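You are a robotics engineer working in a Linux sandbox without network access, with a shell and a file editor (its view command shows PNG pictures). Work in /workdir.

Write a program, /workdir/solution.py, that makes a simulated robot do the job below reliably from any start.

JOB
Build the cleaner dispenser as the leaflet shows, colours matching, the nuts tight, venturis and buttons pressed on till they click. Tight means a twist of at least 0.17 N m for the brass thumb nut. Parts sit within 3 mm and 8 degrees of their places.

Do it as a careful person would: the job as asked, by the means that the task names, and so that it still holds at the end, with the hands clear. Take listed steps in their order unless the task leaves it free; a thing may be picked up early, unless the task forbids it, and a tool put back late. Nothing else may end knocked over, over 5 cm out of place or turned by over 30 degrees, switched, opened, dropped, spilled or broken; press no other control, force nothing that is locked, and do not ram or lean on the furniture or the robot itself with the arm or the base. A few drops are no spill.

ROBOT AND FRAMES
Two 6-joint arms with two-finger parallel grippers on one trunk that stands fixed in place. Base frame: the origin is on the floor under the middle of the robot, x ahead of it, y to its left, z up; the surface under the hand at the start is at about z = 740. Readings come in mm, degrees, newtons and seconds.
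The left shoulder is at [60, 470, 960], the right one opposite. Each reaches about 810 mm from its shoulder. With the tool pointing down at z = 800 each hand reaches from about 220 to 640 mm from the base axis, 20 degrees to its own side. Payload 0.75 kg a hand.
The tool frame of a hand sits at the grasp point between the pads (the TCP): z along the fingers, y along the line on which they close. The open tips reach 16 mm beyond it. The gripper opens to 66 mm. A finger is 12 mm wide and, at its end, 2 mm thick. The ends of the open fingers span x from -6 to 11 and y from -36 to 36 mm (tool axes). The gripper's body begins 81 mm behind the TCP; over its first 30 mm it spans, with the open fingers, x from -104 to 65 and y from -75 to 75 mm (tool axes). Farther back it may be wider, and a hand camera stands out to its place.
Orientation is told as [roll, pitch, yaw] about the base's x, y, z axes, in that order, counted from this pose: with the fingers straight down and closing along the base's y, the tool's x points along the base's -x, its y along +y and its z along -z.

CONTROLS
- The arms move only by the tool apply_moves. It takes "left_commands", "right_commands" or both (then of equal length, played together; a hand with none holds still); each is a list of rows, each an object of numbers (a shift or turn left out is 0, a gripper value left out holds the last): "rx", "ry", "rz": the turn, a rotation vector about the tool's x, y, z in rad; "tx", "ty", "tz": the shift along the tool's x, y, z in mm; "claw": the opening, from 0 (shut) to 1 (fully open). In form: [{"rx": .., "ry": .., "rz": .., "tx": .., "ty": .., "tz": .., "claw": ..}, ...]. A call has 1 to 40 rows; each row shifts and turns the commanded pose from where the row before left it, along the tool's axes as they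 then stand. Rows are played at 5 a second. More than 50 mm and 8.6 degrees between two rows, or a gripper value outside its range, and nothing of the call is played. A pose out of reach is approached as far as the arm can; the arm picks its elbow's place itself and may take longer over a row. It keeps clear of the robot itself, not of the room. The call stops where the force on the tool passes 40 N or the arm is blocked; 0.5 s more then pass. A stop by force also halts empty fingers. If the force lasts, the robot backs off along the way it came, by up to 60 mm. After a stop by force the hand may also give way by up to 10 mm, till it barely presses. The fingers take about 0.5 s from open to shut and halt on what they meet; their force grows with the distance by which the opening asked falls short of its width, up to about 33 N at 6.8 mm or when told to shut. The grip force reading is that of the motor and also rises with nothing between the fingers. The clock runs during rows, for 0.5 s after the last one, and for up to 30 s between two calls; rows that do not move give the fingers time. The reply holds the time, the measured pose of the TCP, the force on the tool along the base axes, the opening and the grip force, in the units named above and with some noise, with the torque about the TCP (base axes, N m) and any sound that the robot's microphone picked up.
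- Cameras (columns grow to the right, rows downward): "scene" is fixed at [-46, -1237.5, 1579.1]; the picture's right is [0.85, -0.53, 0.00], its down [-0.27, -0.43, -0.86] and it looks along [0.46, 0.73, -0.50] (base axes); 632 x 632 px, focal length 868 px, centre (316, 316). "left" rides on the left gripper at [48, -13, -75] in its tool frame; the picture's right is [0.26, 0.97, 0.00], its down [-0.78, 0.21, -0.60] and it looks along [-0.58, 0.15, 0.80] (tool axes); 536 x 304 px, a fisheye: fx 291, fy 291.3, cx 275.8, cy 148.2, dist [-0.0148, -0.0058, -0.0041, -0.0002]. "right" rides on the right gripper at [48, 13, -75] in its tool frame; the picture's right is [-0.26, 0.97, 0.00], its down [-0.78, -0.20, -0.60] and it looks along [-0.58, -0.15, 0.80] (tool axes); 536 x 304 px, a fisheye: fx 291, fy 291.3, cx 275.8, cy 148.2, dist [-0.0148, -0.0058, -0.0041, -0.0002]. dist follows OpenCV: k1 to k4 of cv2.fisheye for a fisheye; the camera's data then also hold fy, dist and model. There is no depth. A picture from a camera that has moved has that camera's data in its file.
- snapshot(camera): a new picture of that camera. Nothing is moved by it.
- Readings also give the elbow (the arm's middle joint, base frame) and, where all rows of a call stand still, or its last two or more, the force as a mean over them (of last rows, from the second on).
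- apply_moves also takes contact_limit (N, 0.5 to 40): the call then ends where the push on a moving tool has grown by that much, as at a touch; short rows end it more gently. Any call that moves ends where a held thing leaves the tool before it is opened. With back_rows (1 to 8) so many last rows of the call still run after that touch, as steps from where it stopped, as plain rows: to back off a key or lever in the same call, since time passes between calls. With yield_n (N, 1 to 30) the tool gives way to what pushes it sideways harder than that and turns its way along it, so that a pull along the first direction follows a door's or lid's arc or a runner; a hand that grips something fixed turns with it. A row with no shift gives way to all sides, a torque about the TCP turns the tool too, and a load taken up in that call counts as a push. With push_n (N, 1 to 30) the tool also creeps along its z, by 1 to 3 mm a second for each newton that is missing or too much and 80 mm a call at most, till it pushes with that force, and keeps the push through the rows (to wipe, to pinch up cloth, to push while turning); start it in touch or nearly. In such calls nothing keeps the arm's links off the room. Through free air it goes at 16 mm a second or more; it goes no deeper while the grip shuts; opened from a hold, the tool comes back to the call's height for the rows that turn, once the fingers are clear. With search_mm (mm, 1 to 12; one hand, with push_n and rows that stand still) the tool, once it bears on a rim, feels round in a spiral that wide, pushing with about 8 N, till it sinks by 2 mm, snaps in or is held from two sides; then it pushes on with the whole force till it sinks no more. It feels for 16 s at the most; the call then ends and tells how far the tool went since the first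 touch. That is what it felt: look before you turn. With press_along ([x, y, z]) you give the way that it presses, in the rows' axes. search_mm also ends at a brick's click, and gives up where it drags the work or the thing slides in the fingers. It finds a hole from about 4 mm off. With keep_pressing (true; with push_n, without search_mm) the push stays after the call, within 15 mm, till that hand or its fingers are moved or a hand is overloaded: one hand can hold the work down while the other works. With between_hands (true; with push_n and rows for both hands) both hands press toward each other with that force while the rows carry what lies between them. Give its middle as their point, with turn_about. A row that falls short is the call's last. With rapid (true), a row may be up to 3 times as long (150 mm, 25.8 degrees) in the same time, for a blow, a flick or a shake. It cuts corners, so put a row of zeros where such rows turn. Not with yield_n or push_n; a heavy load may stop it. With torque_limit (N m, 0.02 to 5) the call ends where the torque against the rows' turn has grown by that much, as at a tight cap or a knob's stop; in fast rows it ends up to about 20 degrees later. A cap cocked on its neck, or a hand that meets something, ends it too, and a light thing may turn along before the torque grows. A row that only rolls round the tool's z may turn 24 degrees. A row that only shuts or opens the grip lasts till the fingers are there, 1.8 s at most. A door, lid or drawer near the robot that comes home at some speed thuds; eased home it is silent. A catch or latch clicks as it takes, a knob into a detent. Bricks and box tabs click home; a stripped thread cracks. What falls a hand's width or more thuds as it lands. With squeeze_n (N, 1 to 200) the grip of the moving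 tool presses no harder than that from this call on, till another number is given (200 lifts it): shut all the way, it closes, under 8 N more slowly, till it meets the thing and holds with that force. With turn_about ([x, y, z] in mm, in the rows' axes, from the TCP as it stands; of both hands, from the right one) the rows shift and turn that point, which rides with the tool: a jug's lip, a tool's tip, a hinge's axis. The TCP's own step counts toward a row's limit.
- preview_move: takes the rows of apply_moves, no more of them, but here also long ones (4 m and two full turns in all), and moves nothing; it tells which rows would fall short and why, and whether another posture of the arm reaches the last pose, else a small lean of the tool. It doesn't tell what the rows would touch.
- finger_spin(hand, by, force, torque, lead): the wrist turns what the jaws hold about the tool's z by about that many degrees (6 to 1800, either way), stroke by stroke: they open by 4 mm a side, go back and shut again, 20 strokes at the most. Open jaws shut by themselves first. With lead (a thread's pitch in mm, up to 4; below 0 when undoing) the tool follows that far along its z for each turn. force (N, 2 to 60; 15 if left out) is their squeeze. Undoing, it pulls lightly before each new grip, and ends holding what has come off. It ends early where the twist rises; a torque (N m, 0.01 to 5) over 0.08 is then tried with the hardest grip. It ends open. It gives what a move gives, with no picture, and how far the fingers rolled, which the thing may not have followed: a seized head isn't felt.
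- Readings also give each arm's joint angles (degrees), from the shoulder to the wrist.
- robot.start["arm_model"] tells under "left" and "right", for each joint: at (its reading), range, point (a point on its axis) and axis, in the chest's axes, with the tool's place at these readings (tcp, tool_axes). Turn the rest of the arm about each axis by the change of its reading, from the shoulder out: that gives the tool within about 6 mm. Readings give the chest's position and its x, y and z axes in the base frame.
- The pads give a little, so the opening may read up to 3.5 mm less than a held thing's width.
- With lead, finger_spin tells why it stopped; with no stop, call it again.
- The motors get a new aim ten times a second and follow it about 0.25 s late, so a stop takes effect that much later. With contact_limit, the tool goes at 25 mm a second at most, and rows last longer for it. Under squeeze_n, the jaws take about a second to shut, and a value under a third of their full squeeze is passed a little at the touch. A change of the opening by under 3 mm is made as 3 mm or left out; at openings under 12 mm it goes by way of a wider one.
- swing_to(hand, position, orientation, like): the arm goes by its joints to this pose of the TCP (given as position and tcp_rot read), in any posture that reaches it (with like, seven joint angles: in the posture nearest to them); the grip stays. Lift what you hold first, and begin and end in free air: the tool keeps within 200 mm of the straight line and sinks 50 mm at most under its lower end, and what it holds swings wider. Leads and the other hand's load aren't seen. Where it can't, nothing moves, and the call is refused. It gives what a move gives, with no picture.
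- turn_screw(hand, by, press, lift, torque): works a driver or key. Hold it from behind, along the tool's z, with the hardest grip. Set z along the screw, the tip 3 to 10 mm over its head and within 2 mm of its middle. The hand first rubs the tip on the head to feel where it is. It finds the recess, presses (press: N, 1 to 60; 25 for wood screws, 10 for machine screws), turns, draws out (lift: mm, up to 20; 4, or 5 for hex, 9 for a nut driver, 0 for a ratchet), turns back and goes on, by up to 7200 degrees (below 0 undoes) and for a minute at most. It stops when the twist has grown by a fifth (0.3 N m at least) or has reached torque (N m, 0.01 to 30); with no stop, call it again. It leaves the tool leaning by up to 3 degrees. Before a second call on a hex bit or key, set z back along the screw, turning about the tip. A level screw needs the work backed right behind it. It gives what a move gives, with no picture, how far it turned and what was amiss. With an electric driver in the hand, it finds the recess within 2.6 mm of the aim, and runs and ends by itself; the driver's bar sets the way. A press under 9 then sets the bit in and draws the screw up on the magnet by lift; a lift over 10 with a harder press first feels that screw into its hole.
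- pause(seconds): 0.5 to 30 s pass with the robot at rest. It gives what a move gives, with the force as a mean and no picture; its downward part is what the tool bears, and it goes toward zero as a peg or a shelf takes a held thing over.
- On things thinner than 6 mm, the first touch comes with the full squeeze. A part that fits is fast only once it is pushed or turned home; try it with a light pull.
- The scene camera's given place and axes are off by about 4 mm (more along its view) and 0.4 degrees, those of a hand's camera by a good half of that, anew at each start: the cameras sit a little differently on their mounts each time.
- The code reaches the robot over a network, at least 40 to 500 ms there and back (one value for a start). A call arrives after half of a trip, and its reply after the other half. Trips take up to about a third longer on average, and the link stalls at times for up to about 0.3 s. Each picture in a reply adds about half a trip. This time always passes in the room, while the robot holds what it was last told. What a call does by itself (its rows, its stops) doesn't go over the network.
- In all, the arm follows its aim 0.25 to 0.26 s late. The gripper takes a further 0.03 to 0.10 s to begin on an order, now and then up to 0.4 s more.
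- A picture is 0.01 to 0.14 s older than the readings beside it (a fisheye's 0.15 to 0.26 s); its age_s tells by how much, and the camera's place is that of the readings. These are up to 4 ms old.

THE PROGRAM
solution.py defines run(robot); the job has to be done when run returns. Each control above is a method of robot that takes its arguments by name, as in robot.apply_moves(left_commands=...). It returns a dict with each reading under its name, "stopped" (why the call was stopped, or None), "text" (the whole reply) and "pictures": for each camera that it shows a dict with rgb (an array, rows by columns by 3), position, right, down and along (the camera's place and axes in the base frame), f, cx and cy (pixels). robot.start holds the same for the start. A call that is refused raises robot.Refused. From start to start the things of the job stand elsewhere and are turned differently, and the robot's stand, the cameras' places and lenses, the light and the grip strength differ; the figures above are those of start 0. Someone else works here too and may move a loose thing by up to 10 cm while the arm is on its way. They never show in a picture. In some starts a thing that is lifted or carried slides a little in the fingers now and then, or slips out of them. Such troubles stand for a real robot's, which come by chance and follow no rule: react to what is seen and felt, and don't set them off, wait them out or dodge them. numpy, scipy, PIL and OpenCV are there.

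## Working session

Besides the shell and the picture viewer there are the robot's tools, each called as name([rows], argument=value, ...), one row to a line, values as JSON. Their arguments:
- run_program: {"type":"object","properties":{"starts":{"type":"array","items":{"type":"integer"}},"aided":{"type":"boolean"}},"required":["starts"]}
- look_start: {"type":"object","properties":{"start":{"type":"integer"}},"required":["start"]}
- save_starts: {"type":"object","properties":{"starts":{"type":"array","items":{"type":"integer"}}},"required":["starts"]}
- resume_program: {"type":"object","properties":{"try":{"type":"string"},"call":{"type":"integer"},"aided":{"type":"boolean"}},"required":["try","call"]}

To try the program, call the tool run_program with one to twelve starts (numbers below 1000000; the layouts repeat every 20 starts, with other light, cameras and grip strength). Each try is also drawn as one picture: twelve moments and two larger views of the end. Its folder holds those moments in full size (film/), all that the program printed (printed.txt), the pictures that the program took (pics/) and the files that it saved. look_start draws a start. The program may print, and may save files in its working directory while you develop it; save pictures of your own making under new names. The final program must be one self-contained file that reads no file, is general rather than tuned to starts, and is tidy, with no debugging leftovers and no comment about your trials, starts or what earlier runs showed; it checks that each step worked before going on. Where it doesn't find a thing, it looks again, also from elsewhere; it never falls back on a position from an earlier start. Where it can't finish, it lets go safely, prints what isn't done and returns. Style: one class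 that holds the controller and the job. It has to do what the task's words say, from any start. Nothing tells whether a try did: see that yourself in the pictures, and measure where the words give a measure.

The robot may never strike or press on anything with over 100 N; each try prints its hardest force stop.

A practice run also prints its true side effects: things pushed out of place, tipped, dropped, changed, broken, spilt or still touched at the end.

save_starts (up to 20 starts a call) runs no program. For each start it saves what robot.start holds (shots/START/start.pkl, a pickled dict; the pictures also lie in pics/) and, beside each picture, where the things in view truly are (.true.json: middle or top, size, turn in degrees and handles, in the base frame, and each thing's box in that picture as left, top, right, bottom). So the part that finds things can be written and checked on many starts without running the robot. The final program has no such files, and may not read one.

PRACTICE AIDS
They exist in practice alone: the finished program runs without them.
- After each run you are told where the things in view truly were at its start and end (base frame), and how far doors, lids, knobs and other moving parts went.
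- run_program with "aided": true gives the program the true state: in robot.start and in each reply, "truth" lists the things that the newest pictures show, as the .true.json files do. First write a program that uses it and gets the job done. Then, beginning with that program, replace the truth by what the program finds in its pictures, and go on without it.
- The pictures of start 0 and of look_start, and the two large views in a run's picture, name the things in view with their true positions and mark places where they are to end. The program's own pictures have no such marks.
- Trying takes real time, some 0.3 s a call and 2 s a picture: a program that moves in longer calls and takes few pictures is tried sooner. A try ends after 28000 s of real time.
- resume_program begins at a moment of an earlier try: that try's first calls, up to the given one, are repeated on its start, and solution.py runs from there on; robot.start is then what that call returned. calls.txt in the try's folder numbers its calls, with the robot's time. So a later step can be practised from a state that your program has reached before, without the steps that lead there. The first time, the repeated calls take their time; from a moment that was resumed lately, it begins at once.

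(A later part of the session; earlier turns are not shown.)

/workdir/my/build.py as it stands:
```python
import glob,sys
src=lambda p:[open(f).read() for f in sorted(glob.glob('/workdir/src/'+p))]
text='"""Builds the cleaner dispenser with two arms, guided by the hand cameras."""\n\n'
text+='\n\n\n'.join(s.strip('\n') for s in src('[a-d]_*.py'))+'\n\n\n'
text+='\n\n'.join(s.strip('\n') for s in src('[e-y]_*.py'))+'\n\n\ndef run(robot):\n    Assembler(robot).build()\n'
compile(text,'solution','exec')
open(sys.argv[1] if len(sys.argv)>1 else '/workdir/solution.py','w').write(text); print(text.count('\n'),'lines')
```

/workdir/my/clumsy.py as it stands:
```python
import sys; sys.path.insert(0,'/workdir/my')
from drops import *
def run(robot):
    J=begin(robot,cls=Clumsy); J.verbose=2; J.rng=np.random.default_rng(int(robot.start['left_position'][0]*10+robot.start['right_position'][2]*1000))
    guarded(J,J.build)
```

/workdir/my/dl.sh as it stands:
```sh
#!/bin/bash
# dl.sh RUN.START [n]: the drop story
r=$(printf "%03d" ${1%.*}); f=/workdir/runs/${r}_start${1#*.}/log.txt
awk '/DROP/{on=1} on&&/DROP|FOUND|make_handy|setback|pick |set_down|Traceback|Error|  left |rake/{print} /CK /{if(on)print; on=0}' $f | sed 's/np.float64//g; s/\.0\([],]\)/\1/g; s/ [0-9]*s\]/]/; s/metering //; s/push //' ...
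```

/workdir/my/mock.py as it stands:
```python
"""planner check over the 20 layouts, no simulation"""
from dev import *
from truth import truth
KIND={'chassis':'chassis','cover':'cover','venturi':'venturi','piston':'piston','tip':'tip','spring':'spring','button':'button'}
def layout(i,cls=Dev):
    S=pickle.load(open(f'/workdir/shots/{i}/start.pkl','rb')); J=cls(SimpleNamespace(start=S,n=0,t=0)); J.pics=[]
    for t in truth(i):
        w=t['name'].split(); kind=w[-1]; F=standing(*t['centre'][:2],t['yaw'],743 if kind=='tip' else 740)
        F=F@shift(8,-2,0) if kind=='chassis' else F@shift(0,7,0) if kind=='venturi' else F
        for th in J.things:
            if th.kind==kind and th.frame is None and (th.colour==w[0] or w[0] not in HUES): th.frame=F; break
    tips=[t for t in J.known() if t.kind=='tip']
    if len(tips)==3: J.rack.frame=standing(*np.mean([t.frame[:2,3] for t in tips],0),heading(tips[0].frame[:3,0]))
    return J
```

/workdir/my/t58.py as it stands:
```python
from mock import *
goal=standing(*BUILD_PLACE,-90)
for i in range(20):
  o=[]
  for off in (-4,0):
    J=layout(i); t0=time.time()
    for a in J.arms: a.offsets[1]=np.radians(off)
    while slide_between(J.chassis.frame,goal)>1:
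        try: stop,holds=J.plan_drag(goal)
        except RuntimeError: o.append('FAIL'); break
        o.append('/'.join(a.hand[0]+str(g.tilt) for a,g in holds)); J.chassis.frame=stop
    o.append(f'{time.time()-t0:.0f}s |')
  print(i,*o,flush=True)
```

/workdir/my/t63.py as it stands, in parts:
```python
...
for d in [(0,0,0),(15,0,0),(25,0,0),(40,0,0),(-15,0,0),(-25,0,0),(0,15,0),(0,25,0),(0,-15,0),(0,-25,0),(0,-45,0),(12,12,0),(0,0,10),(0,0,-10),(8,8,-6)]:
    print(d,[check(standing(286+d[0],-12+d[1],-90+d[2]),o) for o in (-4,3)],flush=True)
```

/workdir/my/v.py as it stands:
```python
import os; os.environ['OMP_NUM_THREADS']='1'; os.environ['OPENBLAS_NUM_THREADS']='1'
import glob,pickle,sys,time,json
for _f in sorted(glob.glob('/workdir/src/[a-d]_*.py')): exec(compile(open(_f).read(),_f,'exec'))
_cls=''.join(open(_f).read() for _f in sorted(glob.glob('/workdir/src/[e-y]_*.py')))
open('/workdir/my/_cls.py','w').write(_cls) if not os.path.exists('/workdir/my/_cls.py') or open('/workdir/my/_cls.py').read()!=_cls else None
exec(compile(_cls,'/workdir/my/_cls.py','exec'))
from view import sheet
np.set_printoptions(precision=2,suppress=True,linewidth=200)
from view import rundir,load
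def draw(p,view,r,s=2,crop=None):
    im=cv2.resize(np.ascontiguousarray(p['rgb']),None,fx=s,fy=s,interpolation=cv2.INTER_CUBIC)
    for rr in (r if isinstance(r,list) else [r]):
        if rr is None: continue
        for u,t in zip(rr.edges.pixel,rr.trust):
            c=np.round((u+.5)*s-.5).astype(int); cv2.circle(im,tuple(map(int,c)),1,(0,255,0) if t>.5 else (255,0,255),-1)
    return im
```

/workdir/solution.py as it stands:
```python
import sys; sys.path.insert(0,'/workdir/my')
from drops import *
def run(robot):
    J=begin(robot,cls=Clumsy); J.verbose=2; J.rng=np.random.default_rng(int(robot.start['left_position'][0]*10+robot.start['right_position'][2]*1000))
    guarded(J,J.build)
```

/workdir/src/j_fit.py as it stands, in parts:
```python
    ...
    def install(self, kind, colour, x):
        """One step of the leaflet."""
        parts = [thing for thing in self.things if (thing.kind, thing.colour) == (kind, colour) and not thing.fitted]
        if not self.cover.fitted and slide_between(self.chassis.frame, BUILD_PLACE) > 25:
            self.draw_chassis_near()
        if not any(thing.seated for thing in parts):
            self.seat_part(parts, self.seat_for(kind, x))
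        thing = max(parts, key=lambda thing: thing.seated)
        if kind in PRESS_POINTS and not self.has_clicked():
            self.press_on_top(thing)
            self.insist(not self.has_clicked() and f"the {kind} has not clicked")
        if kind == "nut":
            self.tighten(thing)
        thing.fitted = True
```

```bash
cd /workdir/my; sed -i 's/^for d in \[.*/for d in eval(sys.argv[1]):/; s/for o in (-4,3)/for o in (-4.5,-2,0)/' t63.py; python3 t63.py "[(0,-4,0),(0,-8,0),(0,-12,0),(6,-6,0),(-6,-8,0),(0,-6,3),(0,-6,-3),(0,5,0),(0,10,0),(6,6,0)]"; cat ../runs/048*/log.txt | grep -E "pick right nut" | awk '{for(i=1;i<=NF;i++) if($i=="tilt") printf "%s ", $(i+1)}'; echo; for f in ../runs/048*/log.txt; do grep "  found" $f | tail -1 | cut -d'[' -f3 | tr '\n' ' '; grep "    nut " $f | head -1 | sed 's/.*chassis//; s/in tool.*//'; done
```

```text
(0, -4, 0) [[], [], []]
(0, -8, 0) [[], [], []]
(0, -12, 0) [['ve68:16'], [], []]
(6, -6, 0) [[], [], []]
(-6, -8, 0) [[], [], []]
(0, -6, 3) [['ve68:16'], [], []]
(0, -6, -3) [[], [], []]
(0, 5, 0) [[], [], []]
(0, 10, 0) [[], [], []]
(6, 6, 0) [[], [], []]
0 0 12 0 0 12 4 0 12 12 0 0 0 12 0 0 0 16 16 0 0 0 12 0 8 4 12 0 0 4 4 12 0 4 16 32 0 0 0 12 0 4 0 16 0 
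286.2, -11.5, 740.0, -89.6, 0.0]  [287.0, -11.3, 740.0, -89.7, 0.0] 
285.6, -11.3, 740.0, -90.8, 0.0]  [286.3, -11.2, 740.0, -90.8, 0.0] 
288.4, -13.8, 740.0, -90.3, 0.0]  [288.1, -12.9, 739.9, -90.3, 0.0] 
285.7, -14.2, 740.0, -91.5, 0.0]  [285.5, -14.3, 740.0, -91.7, 0.0] 
289.1, -11.5, 740.0, -91.3, 0.0]  [288.3, -13.3, 740.0, -91.2, 0.0] 
286.8, -12.7, 740.0, -90.7, 0.0]  [287.2, -12.4, 740.0, -90.9, 0.0] 
285.2, -17.0, 740.0, -90.2, 0.0]  [284.5, -15.8, 740.0, -90.4, 0.0] 
286.3, -10.1, 740.0, -91.3, 0.0] 285.7, -13.6, 740.0, -91.2, 0.0]  [286.0, -13.0, 740.0, -91.3, 0.1] 
286.5, -10.5, 740.0, -91.8, 0.0]  [287.1, -9.9, 740.0, -92.0, 0.0] 
285.7, -11.6, 740.0, -90.4, 0.0]  [286.5, -11.7, 740.0, -90.5, 0.0] 
289.8, -11.0, 740.0, -91.0, 0.0]  [290.3, -11.0, 740.0, -91.2, 0.0] 
```

```bash
cd /workdir; sed -i 's/BUILD_PLACE) > 25:/BUILD_PLACE) > 14:/' src/j_fit.py; sed -i 's/standing(\*BUILD_PLACE,-90)/BUILD_PLACE/' my/t55.py my/t58.py; python3 my/build.py my/tmp.py; python3 -m pyflakes my/tmp.py 2>&1 | head; cp my/clumsy.py solution.py
```

```text
2014 lines
python3.13: No module named pyflakes
```

run_program(starts=[100,101,106,109,119,108], aided=true)

```text
start 100: the program ran to its end; ended at 1885 s after 1195 calls; force stops 0; side effects: none; picture: runs/056_start100/film.png
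truly, at the start (base frame, mm): dispenser chassis middle [560.0, -93.0, 771.0], turned -79.0 degrees; red piston middle [632.0, 95.0, 770.0], turned 80.0 degrees; yellow metering tip middle [676.0, 148.0, 758.0], turned 89.0 degrees; return spring middle [371.0, -312.0, 751.0], turned 88.0 degrees; blue piston middle [520.0, 114.0, 770.0], turned 84.0 degrees; purple metering tip middle [678.0, 228.0, 758.0], turned 89.0 degrees; return spring middle [527.0, -299.0, 751.0], turned 90.0 degrees; green piston middle [581.0, 111.0, 770.0], turned 85.0 degrees; orange metering tip middle [677.0, 188.0, 758.0], turned 89.0 degrees; return spring middle [370.0, -356.0, 751.0], turned 64.0 degrees; valve cover middle [679.0, -482.0, 747.0], turned -86.0 degrees; venturi middle [391.0, 62.0, 756.0], turned -94.0 degrees; red push button middle [415.0, -413.0, 749.0], turned 101.0 degrees; venturi middle [438.0, 118.0, 756.0], turned -96.0 degrees; blue push button middle [481.0, -300.0, 749.0], turned 74.0 degrees; venturi middle [475.0, 206.0, 756.0], turned -55.0 degrees
truly, at the end (base frame, mm): dispenser chassis middle [291.0, -11.0, 771.0], turned -92.0 degrees; red piston middle [338.0, 48.0, 790.0], turned 126.0 degrees; yellow metering tip middle [282.0, 50.0, 785.0], turned 27.0 degrees; return spring middle [338.0, 49.0, 797.0], turned 128.0 degrees; blue piston middle [336.0, -19.0, 790.0], turned 55.0 degrees; purple metering tip middle [280.0, -18.0, 785.0], turned -44.0 degrees; return spring middle [334.0, -88.0, 797.0], turned 134.0 degrees; orange metering tip middle [278.0, -86.0, 785.0], turned 26.0 degrees; return spring middle [337.0, -19.0, 797.0], turned 108.0 degrees; valve cover middle [335.0, -19.0, 778.0], turned 88.0 degrees; venturi middle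 [271.0, -86.0, 764.0], turned -91.0 degrees; red push button middle [338.0, 48.0, 817.0], turned 144.0 degrees; venturi middle [273.0, -18.0, 764.0], turned -92.0 degrees; blue push button middle [336.0, -19.0, 817.0], turned 118.0 degrees; venturi middle [275.0, 50.0, 764.0], turned -92.0 degrees; green push button middle [334.0, -87.0, 817.0], turned 138.0 degrees
7 setbacks; Traceback (most recent call last): The dispenser is built.

start 101: the program ran to its end; ended at 1829 s after 922 calls; force stops 0; side effects: none; picture: runs/056_start101/film.png
truly, at the start (base frame, mm): dispenser chassis middle [553.0, 7.0, 771.0], turned -82.0 degrees; red piston middle [579.0, 262.0, 770.0], turned 108.0 degrees; yellow metering tip middle [675.0, 242.0, 758.0], turned 82.0 degrees; return spring middle [362.0, -127.0, 751.0], turned 126.0 degrees; blue piston middle [625.0, 341.0, 770.0], turned 87.0 degrees; purple metering tip middle [686.0, 321.0, 758.0], turned 82.0 degrees; return spring middle [407.0, -221.0, 751.0], turned 72.0 degrees; green piston middle [531.0, 212.0, 770.0], turned 94.0 degrees; orange metering tip middle [681.0, 282.0, 758.0], turned 82.0 degrees; return spring middle [514.0, -250.0, 751.0], turned 118.0 degrees; valve cover middle [669.0, -335.0, 747.0], turned -90.0 degrees; venturi middle [368.0, 140.0, 756.0], turned -84.0 degrees; red push button middle [545.0, -371.0, 749.0], turned 91.0 degrees; venturi middle [428.0, 199.0, 756.0], turned -94.0 degrees; blue push button middle [410.0, -171.0, 749.0], turned 115.0 degrees; venturi middle [402.0, 318.0, 756.0], turned -126.0 degrees
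truly, at the end (base frame, mm): dispenser chassis middle [291.0, -4.0, 771.0], turned -92.0 degrees; red piston middle [579.0, 262.0, 770.0], turned 108.0 degrees; yellow metering tip middle [282.0, 56.0, 785.0], turned 36.0 degrees; return spring middle [342.0, -211.0, 751.0], turned 110.0 degrees; blue piston middle [600.0, 347.0, 770.0], turned 88.0 degrees; purple metering tip middle [280.0, -12.0, 785.0], turned 96.0 degrees; return spring middle [407.0, -221.0, 751.0], turned 72.0 degrees; green piston middle [531.0, 211.0, 770.0], turned 94.0 degrees; orange metering tip middle [619.0, 299.0, 760.0], turned 158.0 degrees; return spring middle [514.0, -250.0, 751.0], turned 118.0 degrees; valve cover middle [669.0, -335.0, 747.0], turned -90.0 degrees; venturi middle [271.0, -80.0, 764.0], turned -92.0 degrees; red push button middle [545.0, -371.0, 749.0], turned 91.0 degrees; venturi middle [273.0, -12.0, 764.0], turned -92.0 degrees; blue push button middle [434.0, -284.0, 749.0], turned 101.0 degrees; venturi middle [275.0, 56.0, 764.0], turned -92.0 degrees
10 setbacks; Traceback (most recent call last): Stopped: a tip is not to be found. Not done: orange tip, red piston, blue piston, green pi

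start 106: the program ran to its end; ended at 2025 s after 1206 calls; force stops 0; side effects: none; picture: runs/056_start106/film.png
truly, at the start (base frame, mm): dispenser chassis middle [544.0, -44.0, 771.0], turned -85.0 degrees; red piston middle [520.0, 175.0, 770.0], turned 81.0 degrees; yellow metering tip middle [670.0, 199.0, 758.0], turned 85.0 degrees; return spring middle [479.0, -269.0, 751.0], turned 83.0 degrees; blue piston middle [615.0, 355.0, 770.0], turned 112.0 degrees; purple metering tip middle [676.0, 279.0, 758.0], turned 85.0 degrees; return spring middle [430.0, -248.0, 751.0], turned 82.0 degrees; green piston middle [657.0, 138.0, 770.0], turned 88.0 degrees; orange metering tip middle [673.0, 239.0, 758.0], turned 85.0 degrees; return spring middle [379.0, -248.0, 751.0], turned 120.0 degrees; valve cover middle [667.0, -353.0, 747.0], turned -85.0 degrees; venturi middle [405.0, 175.0, 756.0], turned -58.0 degrees; red push button middle [527.0, -363.0, 749.0], turned 93.0 degrees; venturi middle [461.0, 239.0, 756.0], turned -92.0 degrees; blue push button middle [565.0, -251.0, 749.0], turned 96.0 degrees; venturi middle [449.0, 338.0, 756.0], turned -69.0 degrees
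truly, at the end (base frame, mm): dispenser chassis middle [282.0, -9.0, 771.0], turned -90.0 degrees; red piston middle [328.0, 50.0, 790.0], turned 49.0 degrees; yellow metering tip middle [272.0, 50.0, 785.0], turned 26.0 degrees; return spring middle [327.0, -17.0, 797.0], turned 113.0 degrees; blue piston middle [328.0, -17.0, 790.0], turned 66.0 degrees; purple metering tip middle [272.0, -17.0, 785.0], turned 25.0 degrees; return spring middle [327.0, 50.0, 797.0], turned 112.0 degrees; orange metering tip middle [272.0, -86.0, 785.0], turned -46.0 degrees; return spring middle [327.0, -85.0, 797.0], turned -40.0 degrees; valve cover middle [327.0, -18.0, 778.0], turned -90.0 degrees; venturi middle [265.0, -85.0, 764.0], turned -89.0 degrees; red push button middle [328.0, 50.0, 817.0], turned 138.0 degrees; venturi middle [265.0, 51.0, 764.0], turned -90.0 degrees; blue push button middle [328.0, -17.0, 817.0], turned 98.0 degrees; venturi middle [265.0, -17.0, 764.0], turned -90.0 degrees; green push button middle [327.0, -85.0, 817.0], turned 139.0 degrees
7 setbacks; Traceback (most recent call last): The dispenser is built.

start 109: the program ran to its end; ended at 1974 s after 1225 calls; force stops 0; side effects: none; picture: runs/056_start109/film.png
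truly, at the start (base frame, mm): dispenser chassis middle [568.0, -96.0, 771.0], turned -73.0 degrees; red piston middle [564.0, 173.0, 770.0], turned 95.0 degrees; yellow metering tip middle [646.0, 154.0, 758.0], turned 85.0 degrees; return spring middle [327.0, -268.0, 751.0], turned 123.0 degrees; blue piston middle [515.0, 143.0, 770.0], turned 70.0 degrees; purple metering tip middle [653.0, 234.0, 758.0], turned 85.0 degrees; return spring middle [412.0, -360.0, 751.0], turned 55.0 degrees; green piston middle [570.0, 106.0, 770.0], turned 94.0 degrees; orange metering tip middle [650.0, 194.0, 758.0], turned 85.0 degrees; return spring middle [458.0, -481.0, 751.0], turned 102.0 degrees; valve cover middle [703.0, -457.0, 747.0], turned -92.0 degrees; venturi middle [382.0, 6.0, 756.0], turned -112.0 degrees; red push button middle [595.0, -448.0, 749.0], turned 85.0 degrees; venturi middle [378.0, 72.0, 756.0], turned -88.0 degrees; blue push button middle [501.0, -293.0, 749.0], turned 69.0 degrees; venturi middle [480.0, 201.0, 756.0], turned -110.0 degrees
truly, at the end (base frame, mm): dispenser chassis middle [301.0, -19.0, 771.0], turned -90.0 degrees; red piston middle [346.0, 41.0, 790.0], turned 65.0 degrees; yellow metering tip middle [290.0, 41.0, 785.0], turned 55.0 degrees; return spring middle [345.0, -94.0, 797.0], turned -19.0 degrees; blue piston middle [346.0, -27.0, 790.0], turned 43.0 degrees; purple metering tip middle [289.0, -27.0, 785.0], turned 54.0 degrees; return spring middle [346.0, -27.0, 797.0], turned 99.0 degrees; orange metering tip middle [289.0, -95.0, 785.0], turned 110.0 degrees; return spring middle [346.0, 41.0, 797.0], turned 163.0 degrees; valve cover middle [345.0, -26.0, 778.0], turned -90.0 degrees; venturi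 middle [283.0, -27.0, 764.0], turned -91.0 degrees; red push button middle [346.0, 41.0, 817.0], turned 144.0 degrees; venturi middle [282.0, -95.0, 764.0], turned -90.0 degrees; blue push button middle [346.0, -27.0, 817.0], turned 113.0 degrees; venturi middle [283.0, 41.0, 764.0], turned -91.0 degrees; green push button middle [345.0, -95.0, 817.0], turned 142.0 degrees
7 setbacks; Traceback (most recent call last): The dispenser is built.

start 119: the program ran to its end; ended at 2326 s after 1333 calls; force stops 0; side effects: none; picture: runs/056_start119/film.png
truly, at the start (base frame, mm): dispenser chassis middle [546.0, -32.0, 771.0], turned -87.0 degrees; red piston middle [540.0, 197.0, 770.0], turned 88.0 degrees; yellow metering tip middle [658.0, 189.0, 758.0], turned 87.0 degrees; return spring middle [391.0, -169.0, 751.0], turned 77.0 degrees; blue piston middle [606.0, 305.0, 770.0], turned 55.0 degrees; purple metering tip middle [662.0, 269.0, 758.0], turned 87.0 degrees; return spring middle [483.0, -330.0, 751.0], turned 75.0 degrees; green piston middle [600.0, 241.0, 770.0], turned 59.0 degrees; orange metering tip middle [660.0, 229.0, 758.0], turned 87.0 degrees; return spring middle [396.0, -375.0, 751.0], turned 114.0 degrees; valve cover middle [669.0, -335.0, 747.0], turned -90.0 degrees; venturi middle [456.0, 161.0, 756.0], turned -117.0 degrees; red push button middle [412.0, -271.0, 749.0], turned 108.0 degrees; venturi middle [478.0, 263.0, 756.0], turned -72.0 degrees; blue push button middle [550.0, -235.0, 749.0], turned 81.0 degrees; venturi middle [477.0, 356.0, 756.0], turned -64.0 degrees
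truly, at the end (base frame, mm): dispenser chassis middle [286.0, -14.0, 771.0], turned -92.0 degrees; red piston middle [333.0, 44.0, 790.0], turned -85.0 degrees; yellow metering tip middle [278.0, 46.0, 785.0], turned 41.0 degrees; return spring middle [328.0, -92.0, 797.0], turned 93.0 degrees; blue piston middle [331.0, -23.0, 790.0], turned 20.0 degrees; purple metering tip middle [275.0, -22.0, 785.0], turned 55.0 degrees; return spring middle [331.0, -24.0, 797.0], turned 119.0 degrees; green piston middle [328.0, -92.0, 790.0], turned 11.0 degrees; orange metering tip middle [272.0, -90.0, 785.0], turned 25.0 degrees; return spring middle [333.0, 44.0, 797.0], turned 167.0 degrees; valve cover middle [331.0, -24.0, 778.0], turned -92.0 degrees; venturi middle [266.0, -90.0, 764.0], turned -92.0 degrees; red push button middle [333.0, 44.0, 817.0], turned 165.0 degrees; venturi middle [268.0, -22.0, 764.0], turned -92.0 degrees; blue push button middle [331.0, -23.0, 817.0], turned 108.0 degrees; venturi middle [271.0, 46.0, 764.0], turned -92.0 degrees
8 setbacks; Traceback (most recent call last): The dispenser is built.

start 108: the program ran to its end; ended at 2378 s after 1469 calls; force stops 0; side effects: none; picture: runs/056_start108/film.png
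truly, at the start (base frame, mm): dispenser chassis middle [563.0, -21.0, 771.0], turned -105.0 degrees; red piston middle [495.0, 185.0, 770.0], turned 128.0 degrees; yellow metering tip middle [682.0, 243.0, 758.0], turned 55.0 degrees; return spring middle [403.0, -150.0, 751.0], turned 104.0 degrees; blue piston middle [456.0, 311.0, 770.0], turned 75.0 degrees; purple metering tip middle [728.0, 308.0, 758.0], turned 55.0 degrees; return spring middle [472.0, -247.0, 751.0], turned 65.0 degrees; green piston middle [592.0, 191.0, 770.0], turned 125.0 degrees; orange metering tip middle [705.0, 275.0, 758.0], turned 55.0 degrees; return spring middle [386.0, -346.0, 751.0], turned 121.0 degrees; valve cover middle [659.0, -361.0, 747.0], turned -92.0 degrees; venturi middle [378.0, 159.0, 756.0], turned -92.0 degrees; red push button middle [513.0, -401.0, 749.0], turned 115.0 degrees; venturi middle [500.0, 233.0, 756.0], turned -90.0 degrees; blue push button middle [537.0, -219.0, 749.0], turned 61.0 degrees; venturi middle [554.0, 369.0, 756.0], turned -76.0 degrees
truly, at the end (base frame, mm): dispenser chassis middle [296.0, -6.0, 771.0], turned -92.0 degrees; red piston middle [343.0, 52.0, 790.0], turned 97.0 degrees; yellow metering tip middle [287.0, 54.0, 785.0], turned 23.0 degrees; blue piston middle [341.0, -16.0, 790.0], turned 30.0 degrees; purple metering tip middle [285.0, -14.0, 785.0], turned 141.0 degrees; green piston middle [339.0, -83.0, 790.0], turned 9.0 degrees; orange metering tip middle [283.0, -82.0, 785.0], turned -5.0 degrees; return spring middle [343.0, 52.0, 797.0], turned 164.0 degrees; valve cover middle [342.0, -16.0, 778.0], turned -92.0 degrees; venturi middle [278.0, -14.0, 764.0], turned -92.0 degrees; red push button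 middle [343.0, 52.0, 817.0], turned 158.0 degrees; venturi middle [276.0, -81.0, 764.0], turned -92.0 degrees; blue push button middle [341.0, -16.0, 817.0], turned 89.0 degrees; venturi middle [281.0, 54.0, 764.0], turned -92.0 degrees; green push button middle [339.0, -83.0, 817.0], turned 134.0 degrees; brass thumb nut middle [344.0, 94.0, 793.0], turned 91.0 degrees
10 setbacks; Traceback (most recent call last): The dispenser is built.
```

```bash
cd /workdir; cat runs/056*/log.txt | grep -E "^[A-Za-z]*Error" | sort | uniq -c; grep -m1 -A12 Traceback runs/056_start100/log.txt | cut -c1-150; cat runs/056*/log.txt | grep "^setback" | cut -c1-70 | sort | uniq -c; grep -c DROP runs/056*/log.txt
```

```text
      6 TypeError: 'NoneType' object is not subscriptable
Traceback (most recent call last):
  File "/workdir/my/_cls.py", line 527, in persist
    return step(*arguments)
  File "/workdir/my/_cls.py", line 1001, in install
    self.seat_part(parts, self.seat_for(kind, x))
    ~~~~~~~~~~~~~~^^^^^^^^^^^^^^^^^^^^^^^^^^^^^^^
  File "/workdir/my/_cls.py", line 987, in seat_part
    self.fetch(arm, parts, seat)
    ~~~~~~~~~~^^^^^^^^^^^^^^^^^^
  File "/workdir/my/_cls.py", line 958, in fetch
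    self.draw_cover_near()
    ~~~~~~~~~~~~~~~~~~~~^^
  File "/workdir/my/_cls.py", line 806, in draw_cover_near
      6 setback: 'NoneType' object is not subscriptable
runs/056_start100/log.txt:4
runs/056_start101/log.txt:2
runs/056_start106/log.txt:6
runs/056_start108/log.txt:6
runs/056_start109/log.txt:5
runs/056_start119/log.txt:6
```

```bash
cd /workdir; grep -m1 -A22 Traceback runs/056_start100/log.txt | tail -9 | cut -c1-150; grep -B3 -A3 "chassis is not where" runs/056*/log.txt | cut -c14-190; for s in 108 119; do echo == $s; my/dl.sh 56.$s 95 110 | grep -v "FOUND\|held thing\|CK\|  left"; done
```

```text
    ~~~~~~~~~^^^^^^^^^^^^^^^^^^^^^^^^^^
  File "/workdir/my/dev.py", line 49, in rake
    def rake(s,arm,t,pull,*a): s.log('rake',t.kind,ps(t.frame),r1(pull)); super().rake(arm,t,pull,*a); s.log('  raked',ps(t.frame))
                                                                                                                       ~~^^^^^^^^^
  File "/workdir/my/dev.py", line 15, in ps
    def ps(F): return r1(np.r_[F[:3,3],heading(F[:3,0]),angle_between(F[:3,2],UP)])
                               ~^^^^^^
TypeError: 'NoneType' object is not subscriptable
[644 1005s] RECOVER [('left', 66.0, None), ('right', 66.0, None)] pic 110
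t109/log.txt-[96 170s]   see 29 chassis steel None d(tool) [0.0, 0.0, 0.0]
t109/log.txt-[107 190s]   see 30 chassis steel (0.81, 407, 0.0) d(tool) [-1.1, -2.1, 0.2]
t109/log.txt-[107 190s]   found [570.0, -98.0, 740.0, -72.8, 0.0]
t109/log.txt:setback: the chassis is not where it was
t109/log.txt-[107 190s] RECOVER [('left', 65.5, None), ('right', 66.0, None)] pic 31
t109/log.txt-[111 196s]     settle miss [0.2, 0.3, 0.6]
t109/log.txt-[112 196s]   see 31 chassis steel (0.8, 319, 0.0) d(tool) [-0.1, 0.0, 0.0]
== 108
[186] DROP venturi white 3/25 [560.5, 374.5, 846.7]
[193] pick left venturi white [558.9, 371.8, 740, -70.2, 0] tilt 0 w 20 cost 1.9
[230] DROP venturi white 3/18 [344.3, 195.4, 844.4]
[237] pick left venturi white [335.9, 194, 740, -100.8, 0] tilt 0 w 20 cost 2.2
[332] DROP tip purple 9/28 [590.6, 203.3, 858.5]
[340] make_handy tip [523, 344.3, 747.3, -35.2, 89.6]
[340] pick left tip purple [523, 344.3, 747.3, -35.2, 89.6] tilt 86 w 15 cost 9.7
[348] set_down [528.5, 329.6, 747.4, 84.8, 89.6]
[359] make_handy tip [528.5, 328.8, 747.5, 85.2, 89.9]
[359] pick left tip purple [528.5, 328.8, 747.5, 85.2, 89.9] tilt 50 w 15 cost 28.8
[367] set_down [529.9, 345.2, 740.1, 85.1, 1.9]
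[380] make_handy tip [538.7, 327.2, 747.6, 88.1, 90.4]
[380] pick left tip purple [538.7, 327.2, 747.6, 88.1, 90.4] tilt 54 w 15 cost 25.9
[391] set_down [538.1, 311, 740.2, -92.3, 2.4]
[402] pick left tip purple [541.3, 310.7, 741.1, 0, 0] tilt 0 w 15 cost 0.1
[523] DROP piston green 9/18 [427.8, 26.7, 834.3]
[532] make_handy piston [503.7, 71, 751.7, -59.9, 89.7]
[532] pick left piston green [503.7, 71, 751.7, -59.9, 89.7] tilt 98 w 24 cost 3.5
[540] set_down [470, 145.9, 752, -119.9, 89.7]
[555] make_handy piston [467.3, 141, 752, 53.8, 90.1]
[555] pick left piston green [467.3, 141, 752, 53.8, 90.1] tilt 62 w 24 cost 22.8
[563] set_down [462.5, 134.4, 741.6, -125.7, 10.1]
[574] pick left piston green [470.7, 125.1, 740, -0, 0] tilt 8 w 9.6 cost 1.1
[1009] DROP spring wire 9/17 [383.4, -42.9, 841.2]
[1018] pick right spring wire [386.6, -343.7, 740, 0, 0] tilt 8 w 16.4 cost 0.6
[1427] DROP button green 5/16 [464.9, -230.1, 823.5]
[1436] pick right button green [523.9, -293.8, 740, -0, 0] tilt 0 w 30.7 cost 0.0
== 119
[150] DROP venturi white 9/18 [326.7, 83.1, 848.1]
[157] pick left venturi white [495.4, 364.9, 740, -64.4, 0] tilt 0 w 20 cost 2.1
[410] DROP piston red 7/15 [406.1, 103.5, 842.2]
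[419] make_handy piston [492.1, 136.9, 751.9, 122.1, 90.2]
[419] pick left piston red [492.1, 136.9, 751.9, 122.1, 90.2] tilt 90 w 24 cost 2.8
[427] set_down [498.9, 161.5, 752.1, 62.1, 90.2]
[442] make_handy piston [502, 158.7, 751.7, -115.6, 89.5]
[442] pick left piston red [502, 158.7, 751.7, -115.6, 89.5] tilt 53 w 24 cost 20.9
[450] set_down [498.4, 151.2, 741.5, -115.7, 9.5]
[461] pick left piston red [500.2, 142.3, 740, -0, 0] tilt 0 w 9.6 cost 0.0
[502] DROP piston blue 6/20 [525.2, 201.8, 829.3]
[511] make_handy piston [572.6, 244.6, 751.8, -118.4, 89.8]
[511] pick left piston blue [572.6, 244.6, 751.8, -118.4, 89.8] tilt 90 w 58.8 cost 6.4
[519] set_down [543.8, 266.5, 752, -118.4, 89.8]
[534] make_handy piston [543.4, 265.9, 751.7, -117.4, 89.7]
[534] pick left piston blue [543.4, 265.9, 751.7, -117.4, 89.7] tilt -50 w 24 cost 21.3
[545] set_down [539.5, 258.6, 741.5, -118, 9.7]
[556] pick left piston blue [542.8, 248.4, 740, -0, 0] tilt 0 w 9.6 cost 0.0
[1033] DROP spring wire 5/18 [448.3, -219.4, 819]
[1042] pick right spring wire [492.3, -318.8, 740, 0, 0] tilt 0 w 16.4 cost 0.0
[1120] DROP button red 10/18 [371.6, -62.6, 859.8]
[1126] make_handy button [397.5, -168.3, 755.5, -112.4, 91.7]
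[1126] pick right button red [397.5, -168.3, 755.5, -112.4, 91.7] tilt 90 w 16.12 cost 7.2
[1134] set_down [438.9, -126.5, 755.8, 97.6, 91.7]
[1146] make_handy button [440.6, -124.7, 755.3, 134.1, 90]
[1146] pick right button red [440.6, -124.7, 755.3, 134.1, 90] tilt -42 w 30.7 cost 18.2
[1154] set_down [441.4, -132, 742.1, -83.6, 10]
[1165] make_handy button [452, -134.6, 757.5, 180, 178.8]
[1165] pick right button red [452, -134.6, 757.5, 180, 178.8] tilt 151 w 30.7 cost 21.5
[1173] set_down [452.3, -143.4, 757.8, -179.5, 99.4]
[1184] make_handy button [457.3, -123.9, 755.4, 90, 90.1]
[1184] pick right button red [457.3, -123.9, 755.4, 90, 90.1] tilt -94 w 30.7 cost 5.1
[1192] set_down [459.2, -127.5, 755.4, -60, 90.1]
[1203] make_handy button [451.6, -109.6, 755.1, -60.6, 89.8]
[1203] pick right button red [451.6, -109.6, 755.1, -60.6, 89.8] tilt 50 w 30.7 cost 31.3
[1211] set_down [455.1, -116.2, 742.1, -62, 9.8]
[1222] pick right button red [465.3, -116.3, 740, 0, 0] tilt 4 w 30.7 cost 0.4
[1261] DROP button blue 6/17 [481.3, -148.5, 827.2]
[1270] pick right button blue [548.6, -227.4, 740, 0, 0] tilt 0 w 30.7 cost 0.0
```

```bash
cd /workdir; sed -i "s/; s.log('  raked',ps(t.frame))//" my/dev.py; awk '/STEP install_spring/{on=1} /STEP install_button/{on=0} on' runs/056_start108/log.txt | grep -E "DROP|FOUND|make_handy|setback|pick |set_down|  left|lose" | sed 's/np.float64//g; s/\.0\([],]\)/\1/g; s/ [0-9]*s\]/]/' | cut -c1-140 | head -70
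```

```text
[1000] pick right spring wire [472, -243.9, 740, -0, 0] tilt 8 w 16.4 cost 0.6
[1009] DROP spring wire 9/17 [383.4, -42.9, 841.2]
setback: the held thing left the tool
[1011]   lose spring wire [383.2, -40.7, 814.3, 18.2, 5] pic 146
[1016] FOUND spring wire [478.7, -68.5, 740, -0, 0] pic 148 truth ('return spring', [480, -71, 748], 90)
[1016]   lose spring wire [478.7, -68.5, 740, -0, 0] pic 148
[1018] FOUND spring wire [474.7, -75.3, 747.6, -128, 90.7] pic 149 truth ('return spring', [480, -71, 748], 90)
[1018] pick right spring wire [386.6, -343.7, 740, 0, 0] tilt 8 w 16.4 cost 0.6
[1048]   left spring wire [-0.1, 1, 0.2, 1.1, 0.1, -0]
[1048] pick right spring wire [394.6, -209.9, 740, 0.1, 0] tilt 0 w 16.4 cost 0.0
[1081]   left spring wire [-0.2, 0.6, 0, 1.3, 0.2, 0]
[1081] make_handy spring [474.7, -75.3, 747.6, -128, 90.7]
[1081] pick right spring wire [474.7, -75.3, 747.6, -128, 90.7] tilt 95 w 16.4 cost 7.6
[1089] set_down [444.1, -174.9, 748.5, -68, 90.7]
[1096]   lose spring wire [442, -174.7, 740, -113.7, 0] pic 157
[1098] FOUND spring wire [443.1, -175.7, 748.1, 121.8, 88.9] pic 158 truth ('return spring', [439, -169, 748], 90)
[1098]   lose spring wire [443.1, -175.7, 748.1, 121.8, 88.9] pic 158
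[1100] FOUND spring wire [443.3, -175.4, 747.9, 117.6, 88.5] pic 159 truth ('return spring', [439, -169, 748], 90)
[1100] make_handy spring [443.3, -175.4, 747.9, 117.6, 88.5]
[1100] pick right spring wire [443.3, -175.4, 747.9, 117.6, 88.5] tilt 64 w 16.4 cost 28.1
[1108] set_down [438.9, -167.1, 741.2, 118, 8.5]
[1115]   lose spring wire [441.4, -159.1, 740, 116, 0] pic 161
[1117] FOUND spring wire [456.4, -187.8, 748, 111.7, 89.9] pic 162 truth ('return spring', [451, -182, 748], 90)
[1117]   lose spring wire [456.4, -187.8, 748, 111.7, 89.9] pic 162
[1119] FOUND spring wire [457.1, -187.1, 747.9, 121.9, 89.9] pic 163 truth ('return spring', [451, -182, 748], 90)
[1119] make_handy spring [457.1, -187.1, 747.9, 121.9, 89.9]
[1119] pick right spring wire [457.1, -187.1, 747.9, 121.9, 89.9] tilt 66 w 16.4 cost 31.3
[1127] set_down [452.5, -179.3, 741.4, 120.6, 9.9]
[1134]   lose spring wire [454.6, -171.3, 740, 118.6, 0] pic 165
[1136] FOUND spring wire [471.6, -198.8, 748.7, -55.6, 91.7] pic 166 truth ('return spring', [466, -193, 748], 90)
[1136]   lose spring wire [471.6, -198.8, 748.7, -55.6, 91.7] pic 166
[1138] FOUND spring wire [472.6, -198.5, 748.2, -50.1, 90.7] pic 167 truth ('return spring', [466, -193, 748], 90)
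[1138] make_handy spring [472.6, -198.5, 748.2, -50.1, 90.7]
[1138] pick right spring wire [472.6, -198.5, 748.2, -50.1, 90.7] tilt -51 w 16.4 cost 25.0
[1146] set_down [467.1, -191.5, 741.5, 128.1, 10.7]
[1153]   lose spring wire [466.5, -180.1, 740, 141.4, 0] pic 169
[1155] FOUND spring wire [494.7, -203.2, 748, -10.8, 90] pic 170 truth ('return spring', [487, -199, 748], 90)
[1155]   lose spring wire [494.7, -203.2, 748, -10.8, 90] pic 170
[1157] FOUND spring wire [494.1, -203.6, 748.2, -48, 90.5] pic 171 truth ('return spring', [487, -199, 748], 90)
[1157] make_handy spring [494.1, -203.6, 748.2, -48, 90.5]
[1157] pick right spring wire [494.1, -203.6, 748.2, -48, 90.5] tilt -50 w 16.4 cost 22.8
[1165] set_down [488, -197, 741.5, 132.4, 10.5]
[1172]   lose spring wire [489, -184.5, 740, 129.9, 0] pic 173
[1174] FOUND spring wire [509.6, -213, 748.1, -51, 90.3] pic 174 truth ('return spring', [502, -208, 748], 90)
[1174]   lose spring wire [509.6, -213, 748.1, -51, 90.3] pic 174
[1176] FOUND spring wire [508.4, -213, 748.4, -54.2, 90.6] pic 175 truth ('return spring', [502, -208, 748], 90)
[1176] make_handy spring [508.4, -213, 748.4, -54.2, 90.6]
[1176] pick right spring wire [508.4, -213, 748.4, -54.2, 90.6] tilt 87 w 16.4 cost 10.2
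[1180]   lose spring wire [508.4, -213, 748.4, -54.2, 90.6] pic 176
setback: the spring is not where it was
[1184] FOUND spring wire [508.1, -213.1, 748.5, -56.7, 90.4] pic 177 truth ('return spring', [502, -208, 748], 90)
[1184]   lose spring wire [508.1, -213.1, 748.5, -56.7, 90.4] pic 177
[1186] FOUND spring wire [508, -213.2, 748.4, -57.7, 90.5] pic 178 truth ('return spring', [502, -208, 748], 90)
[1186] make_handy spring [508, -213.2, 748.4, -57.7, 90.5]
[1186] pick right spring wire [508, -213.2, 748.4, -57.7, 90.5] tilt 87 w 16.4 cost 10.2
[1194] set_down [476.2, -218.8, 748.4, -57.7, 90.5]
[1201]   lose spring wire [475.4, -218.4, 740, -65.2, 0] pic 180
[1203] FOUND spring wire [476.1, -219, 748.2, -50.3, 90.5] pic 181 truth ('return spring', [469, -214, 748], 90)
[1203]   lose spring wire [476.1, -219, 748.2, -50.3, 90.5] pic 181
[1205] FOUND spring wire [476.5, -218.5, 748.3, -51.8, 90.8] pic 182 truth ('return spring', [469, -214, 748], 90)
[1205] make_handy spring [476.5, -218.5, 748.3, -51.8, 90.8]
[1205] pick right spring wire [476.5, -218.5, 748.3, -51.8, 90.8] tilt -51 w 16.4 cost 23.4
[1213] set_down [471.1, -211.4, 741.5, 127.5, 10.8]
[1220]   lose spring wire [470.6, -199.8, 740, 140.8, 0] pic 184
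[1224] FOUND spring wire [506.5, -212.4, 748.2, 144.7, 90] pic 186 truth ('return spring', [498, -208, 748], 90)
[1224]   lose spring wire [506.5, -212.4, 748.2, 144.7, 90] pic 186
[1226] FOUND spring wire [507, -211, 747.9, 120.3, 89.8] pic 187 truth ('return spring', [498, -208, 748], 90)
[1226] make_handy spring [507, -211, 747.9, 120.3, 89.8]
[1226] pick right spring wire [507, -211, 747.9, 120.3, 89.8] tilt -38 w 16.4 cost 24.8
[1234] set_down [500.2, -204.9, 741.4, 138, 9.8]
```

```bash
cd /workdir; ls; wc -l src/*.py; ls runs | tail -15; cat my/build.py
```

```text
my
pics
runs
shots
solution.py
src
start0
   103 src/a_geom.py
   152 src/b_parts.py
   362 src/c_vision.py
   165 src/d_arm.py
   138 src/d_grasp.py
   140 src/e_core.py
   296 src/f_sense.py
    78 src/g_plan.py
   188 src/h_handle.py
   138 src/i_job.py
   168 src/j_fit.py
    50 src/k_nut.py
    25 src/l_build.py
  2003 total
054_start201
054_start206
054_start208
055_start100
055_start101
055_start106
055_start109
055_start110
055_start113
056_start100
056_start101
056_start106
056_start108
056_start109
056_start119
import glob,sys
src=lambda p:[open(f).read() for f in sorted(glob.glob('/workdir/src/'+p))]
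text='"""Builds the cleaner dispenser with two arms, guided by the hand cameras."""\n\n'
text+='\n\n\n'.join(s.strip('\n') for s in src('[a-d]_*.py'))+'\n\n\n'
text+='\n\n'.join(s.strip('\n') for s in src('[e-y]_*.py'))+'\n\n\ndef run(robot):\n    Assembler(robot).build()\n'
compile(text,'solution','exec')
open(sys.argv[1] if len(sys.argv)>1 else '/workdir/solution.py','w').write(text); print(text.count('\n'),'lines')
```

```bash
cd /workdir; cat src/g_plan.py
```

```text
    # ------------------------------------------------------------ planning

    def obstacles(self, without=()):
        return [obstacle(thing.solid, self.place_of(thing)) for thing in self.known()
                if not hasattr(thing.holder, "hand") and not any(thing is other for other in without)]

    def gaps(self, tool, opening, obstacles, load=None):
        """How near the hand, with its load, comes to the table and to each obstacle."""
        gaps, from_base = [lowest_point(tool, opening) - TABLE], inverse(tool)
        for points, middle, extent in obstacles:
            if np.linalg.norm(middle - tool[:3, 3]) < extent + 170:
                points = carry(from_base, points)
                gaps.append(hand_gap(points, opening))
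                if load is not None:
                    gaps.append(box_gap(carry(inverse(load.frame), points), load.solid))
        return np.array(gaps)

    def pose_cost(self, arm, tool, width, obstacles):
        """How awkward and how tight a pose is for gripping or letting go."""
        cost = strain(arm, tool)
        if cost < np.inf:
            gaps = self.gaps(tool, room_for(width), obstacles)
            cost += np.inf if gaps.min() < 0.4 else (np.maximum(6 - gaps, 0) ** 2).sum() / 5
        return cost

    def best_release(self, arm, thing, frame, goal, width, obstacles):
        """The cost and the turn with which a thing, held like this, is best put in a place."""
        return min(((self.pose_cost(arm, place @ inverse(frame), width, obstacles), place) for place in alike(thing, goal)),
                   key=lambda option: option[0])

    def choose_grasp(self, arm, thing, goal, suits=None, without=(), here=None):
        """The best grasp for taking a thing to a goal, or None."""
        here = self.place_of(thing) if here is None else here
        later = self.obstacles([thing, *without])
        now, releases, best = later + [obstacle(thing.solid, here)], {}, None
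        for number, grasp in enumerate(grasps_of(thing, here)):
            if suits and not suits(arm, grasp):
                continue
            if strain(arm, here @ grasp.frame) + grasp.cost >= (best.cost if best else np.inf):
                continue
            key = (grasp.tilt, grasp.flat) if thing.kind in ROUND_KINDS else number
            if key not in releases:
                releases[key] = self.best_release(arm, thing, inverse(grasp.frame), goal, grasp.width, later)[0]
            grasp.cost += releases[key] + self.pose_cost(arm, here @ grasp.frame, grasp.width, now)
            if grasp.cost < (best.cost if best else np.inf):
                best = grasp
        return best

    def choose_roll(self, arm, thing, here):
        """The best grasp for rolling a tumbled part toward upright where it lies, with the pose that it ends in; or None."""
        later = self.obstacles([thing])
        now, best = later + [obstacle(thing.solid, here)], None
        roll = np.radians(88 if thing.kind == "tip" else 80)
        for grasp in tumbled_grasps(thing, here):
            axes = turn(-roll * np.sign(grasp.tilt) * (here @ grasp.frame)[:3, 1]) @ here[:3, :3]
            grasp.end = resting(thing.solid, axes, grasp.point, carry(here, grasp.point))
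            grasp.cost = self.pose_cost(arm, grasp.end @ grasp.frame, grasp.width, later)
            if grasp.cost < np.inf and grasp.end[2, 2] > here[2, 2] + 0.5:
                grasp.cost += self.pose_cost(arm, here @ grasp.frame, grasp.width, now)
                if grasp.cost < (best.cost if best else np.inf):
                    best = grasp
        return best

    def free_places(self, thing, rest, avoid=()):
        """Handy poses on the table for a thing that rests like this, clear of the others and of some points; the best first."""
        turns = [about_z(-90)] if is_upright(rest) else [about_z(degrees) @ rest[:3, :3] for degrees in range(0, 360, 30)]
        poses = [resting(thing.solid, axes, thing.solid.middle, np.zeros(2)) for axes in turns]
        outline = np.vstack([carry(frame, thing.solid.skin) for frame in poses])[::7 * len(poses), :2]
        points = np.vstack([points for points, _, _ in self.obstacles([thing])] + [np.reshape(avoid, (-1, 3))])
        spots = np.mgrid[290:640:15, -600:420:15].reshape(2, -1).T
        room = cKDTree(points[:, :2]).query(spots[:, None] + outline, distance_upper_bound=60)[0].min(1)
        away = np.linalg.norm(spots - self.arm_for(thing).shoulder[:2], axis=1)
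        cost = np.linalg.norm(spots - self.place_of(thing)[:2, 3], axis=1) / 6 - np.minimum(room, 45)
        cost[(room < 18) | (away < 380) | (away > REACH - 20)] = np.inf
        while cost.min() < np.inf:
            spot = spots[cost.argmin()]
            cost[np.linalg.norm(spots - spot, axis=1) < 40] = np.inf
            yield from (shift(*spot, 0) @ frame for frame in poses)
```

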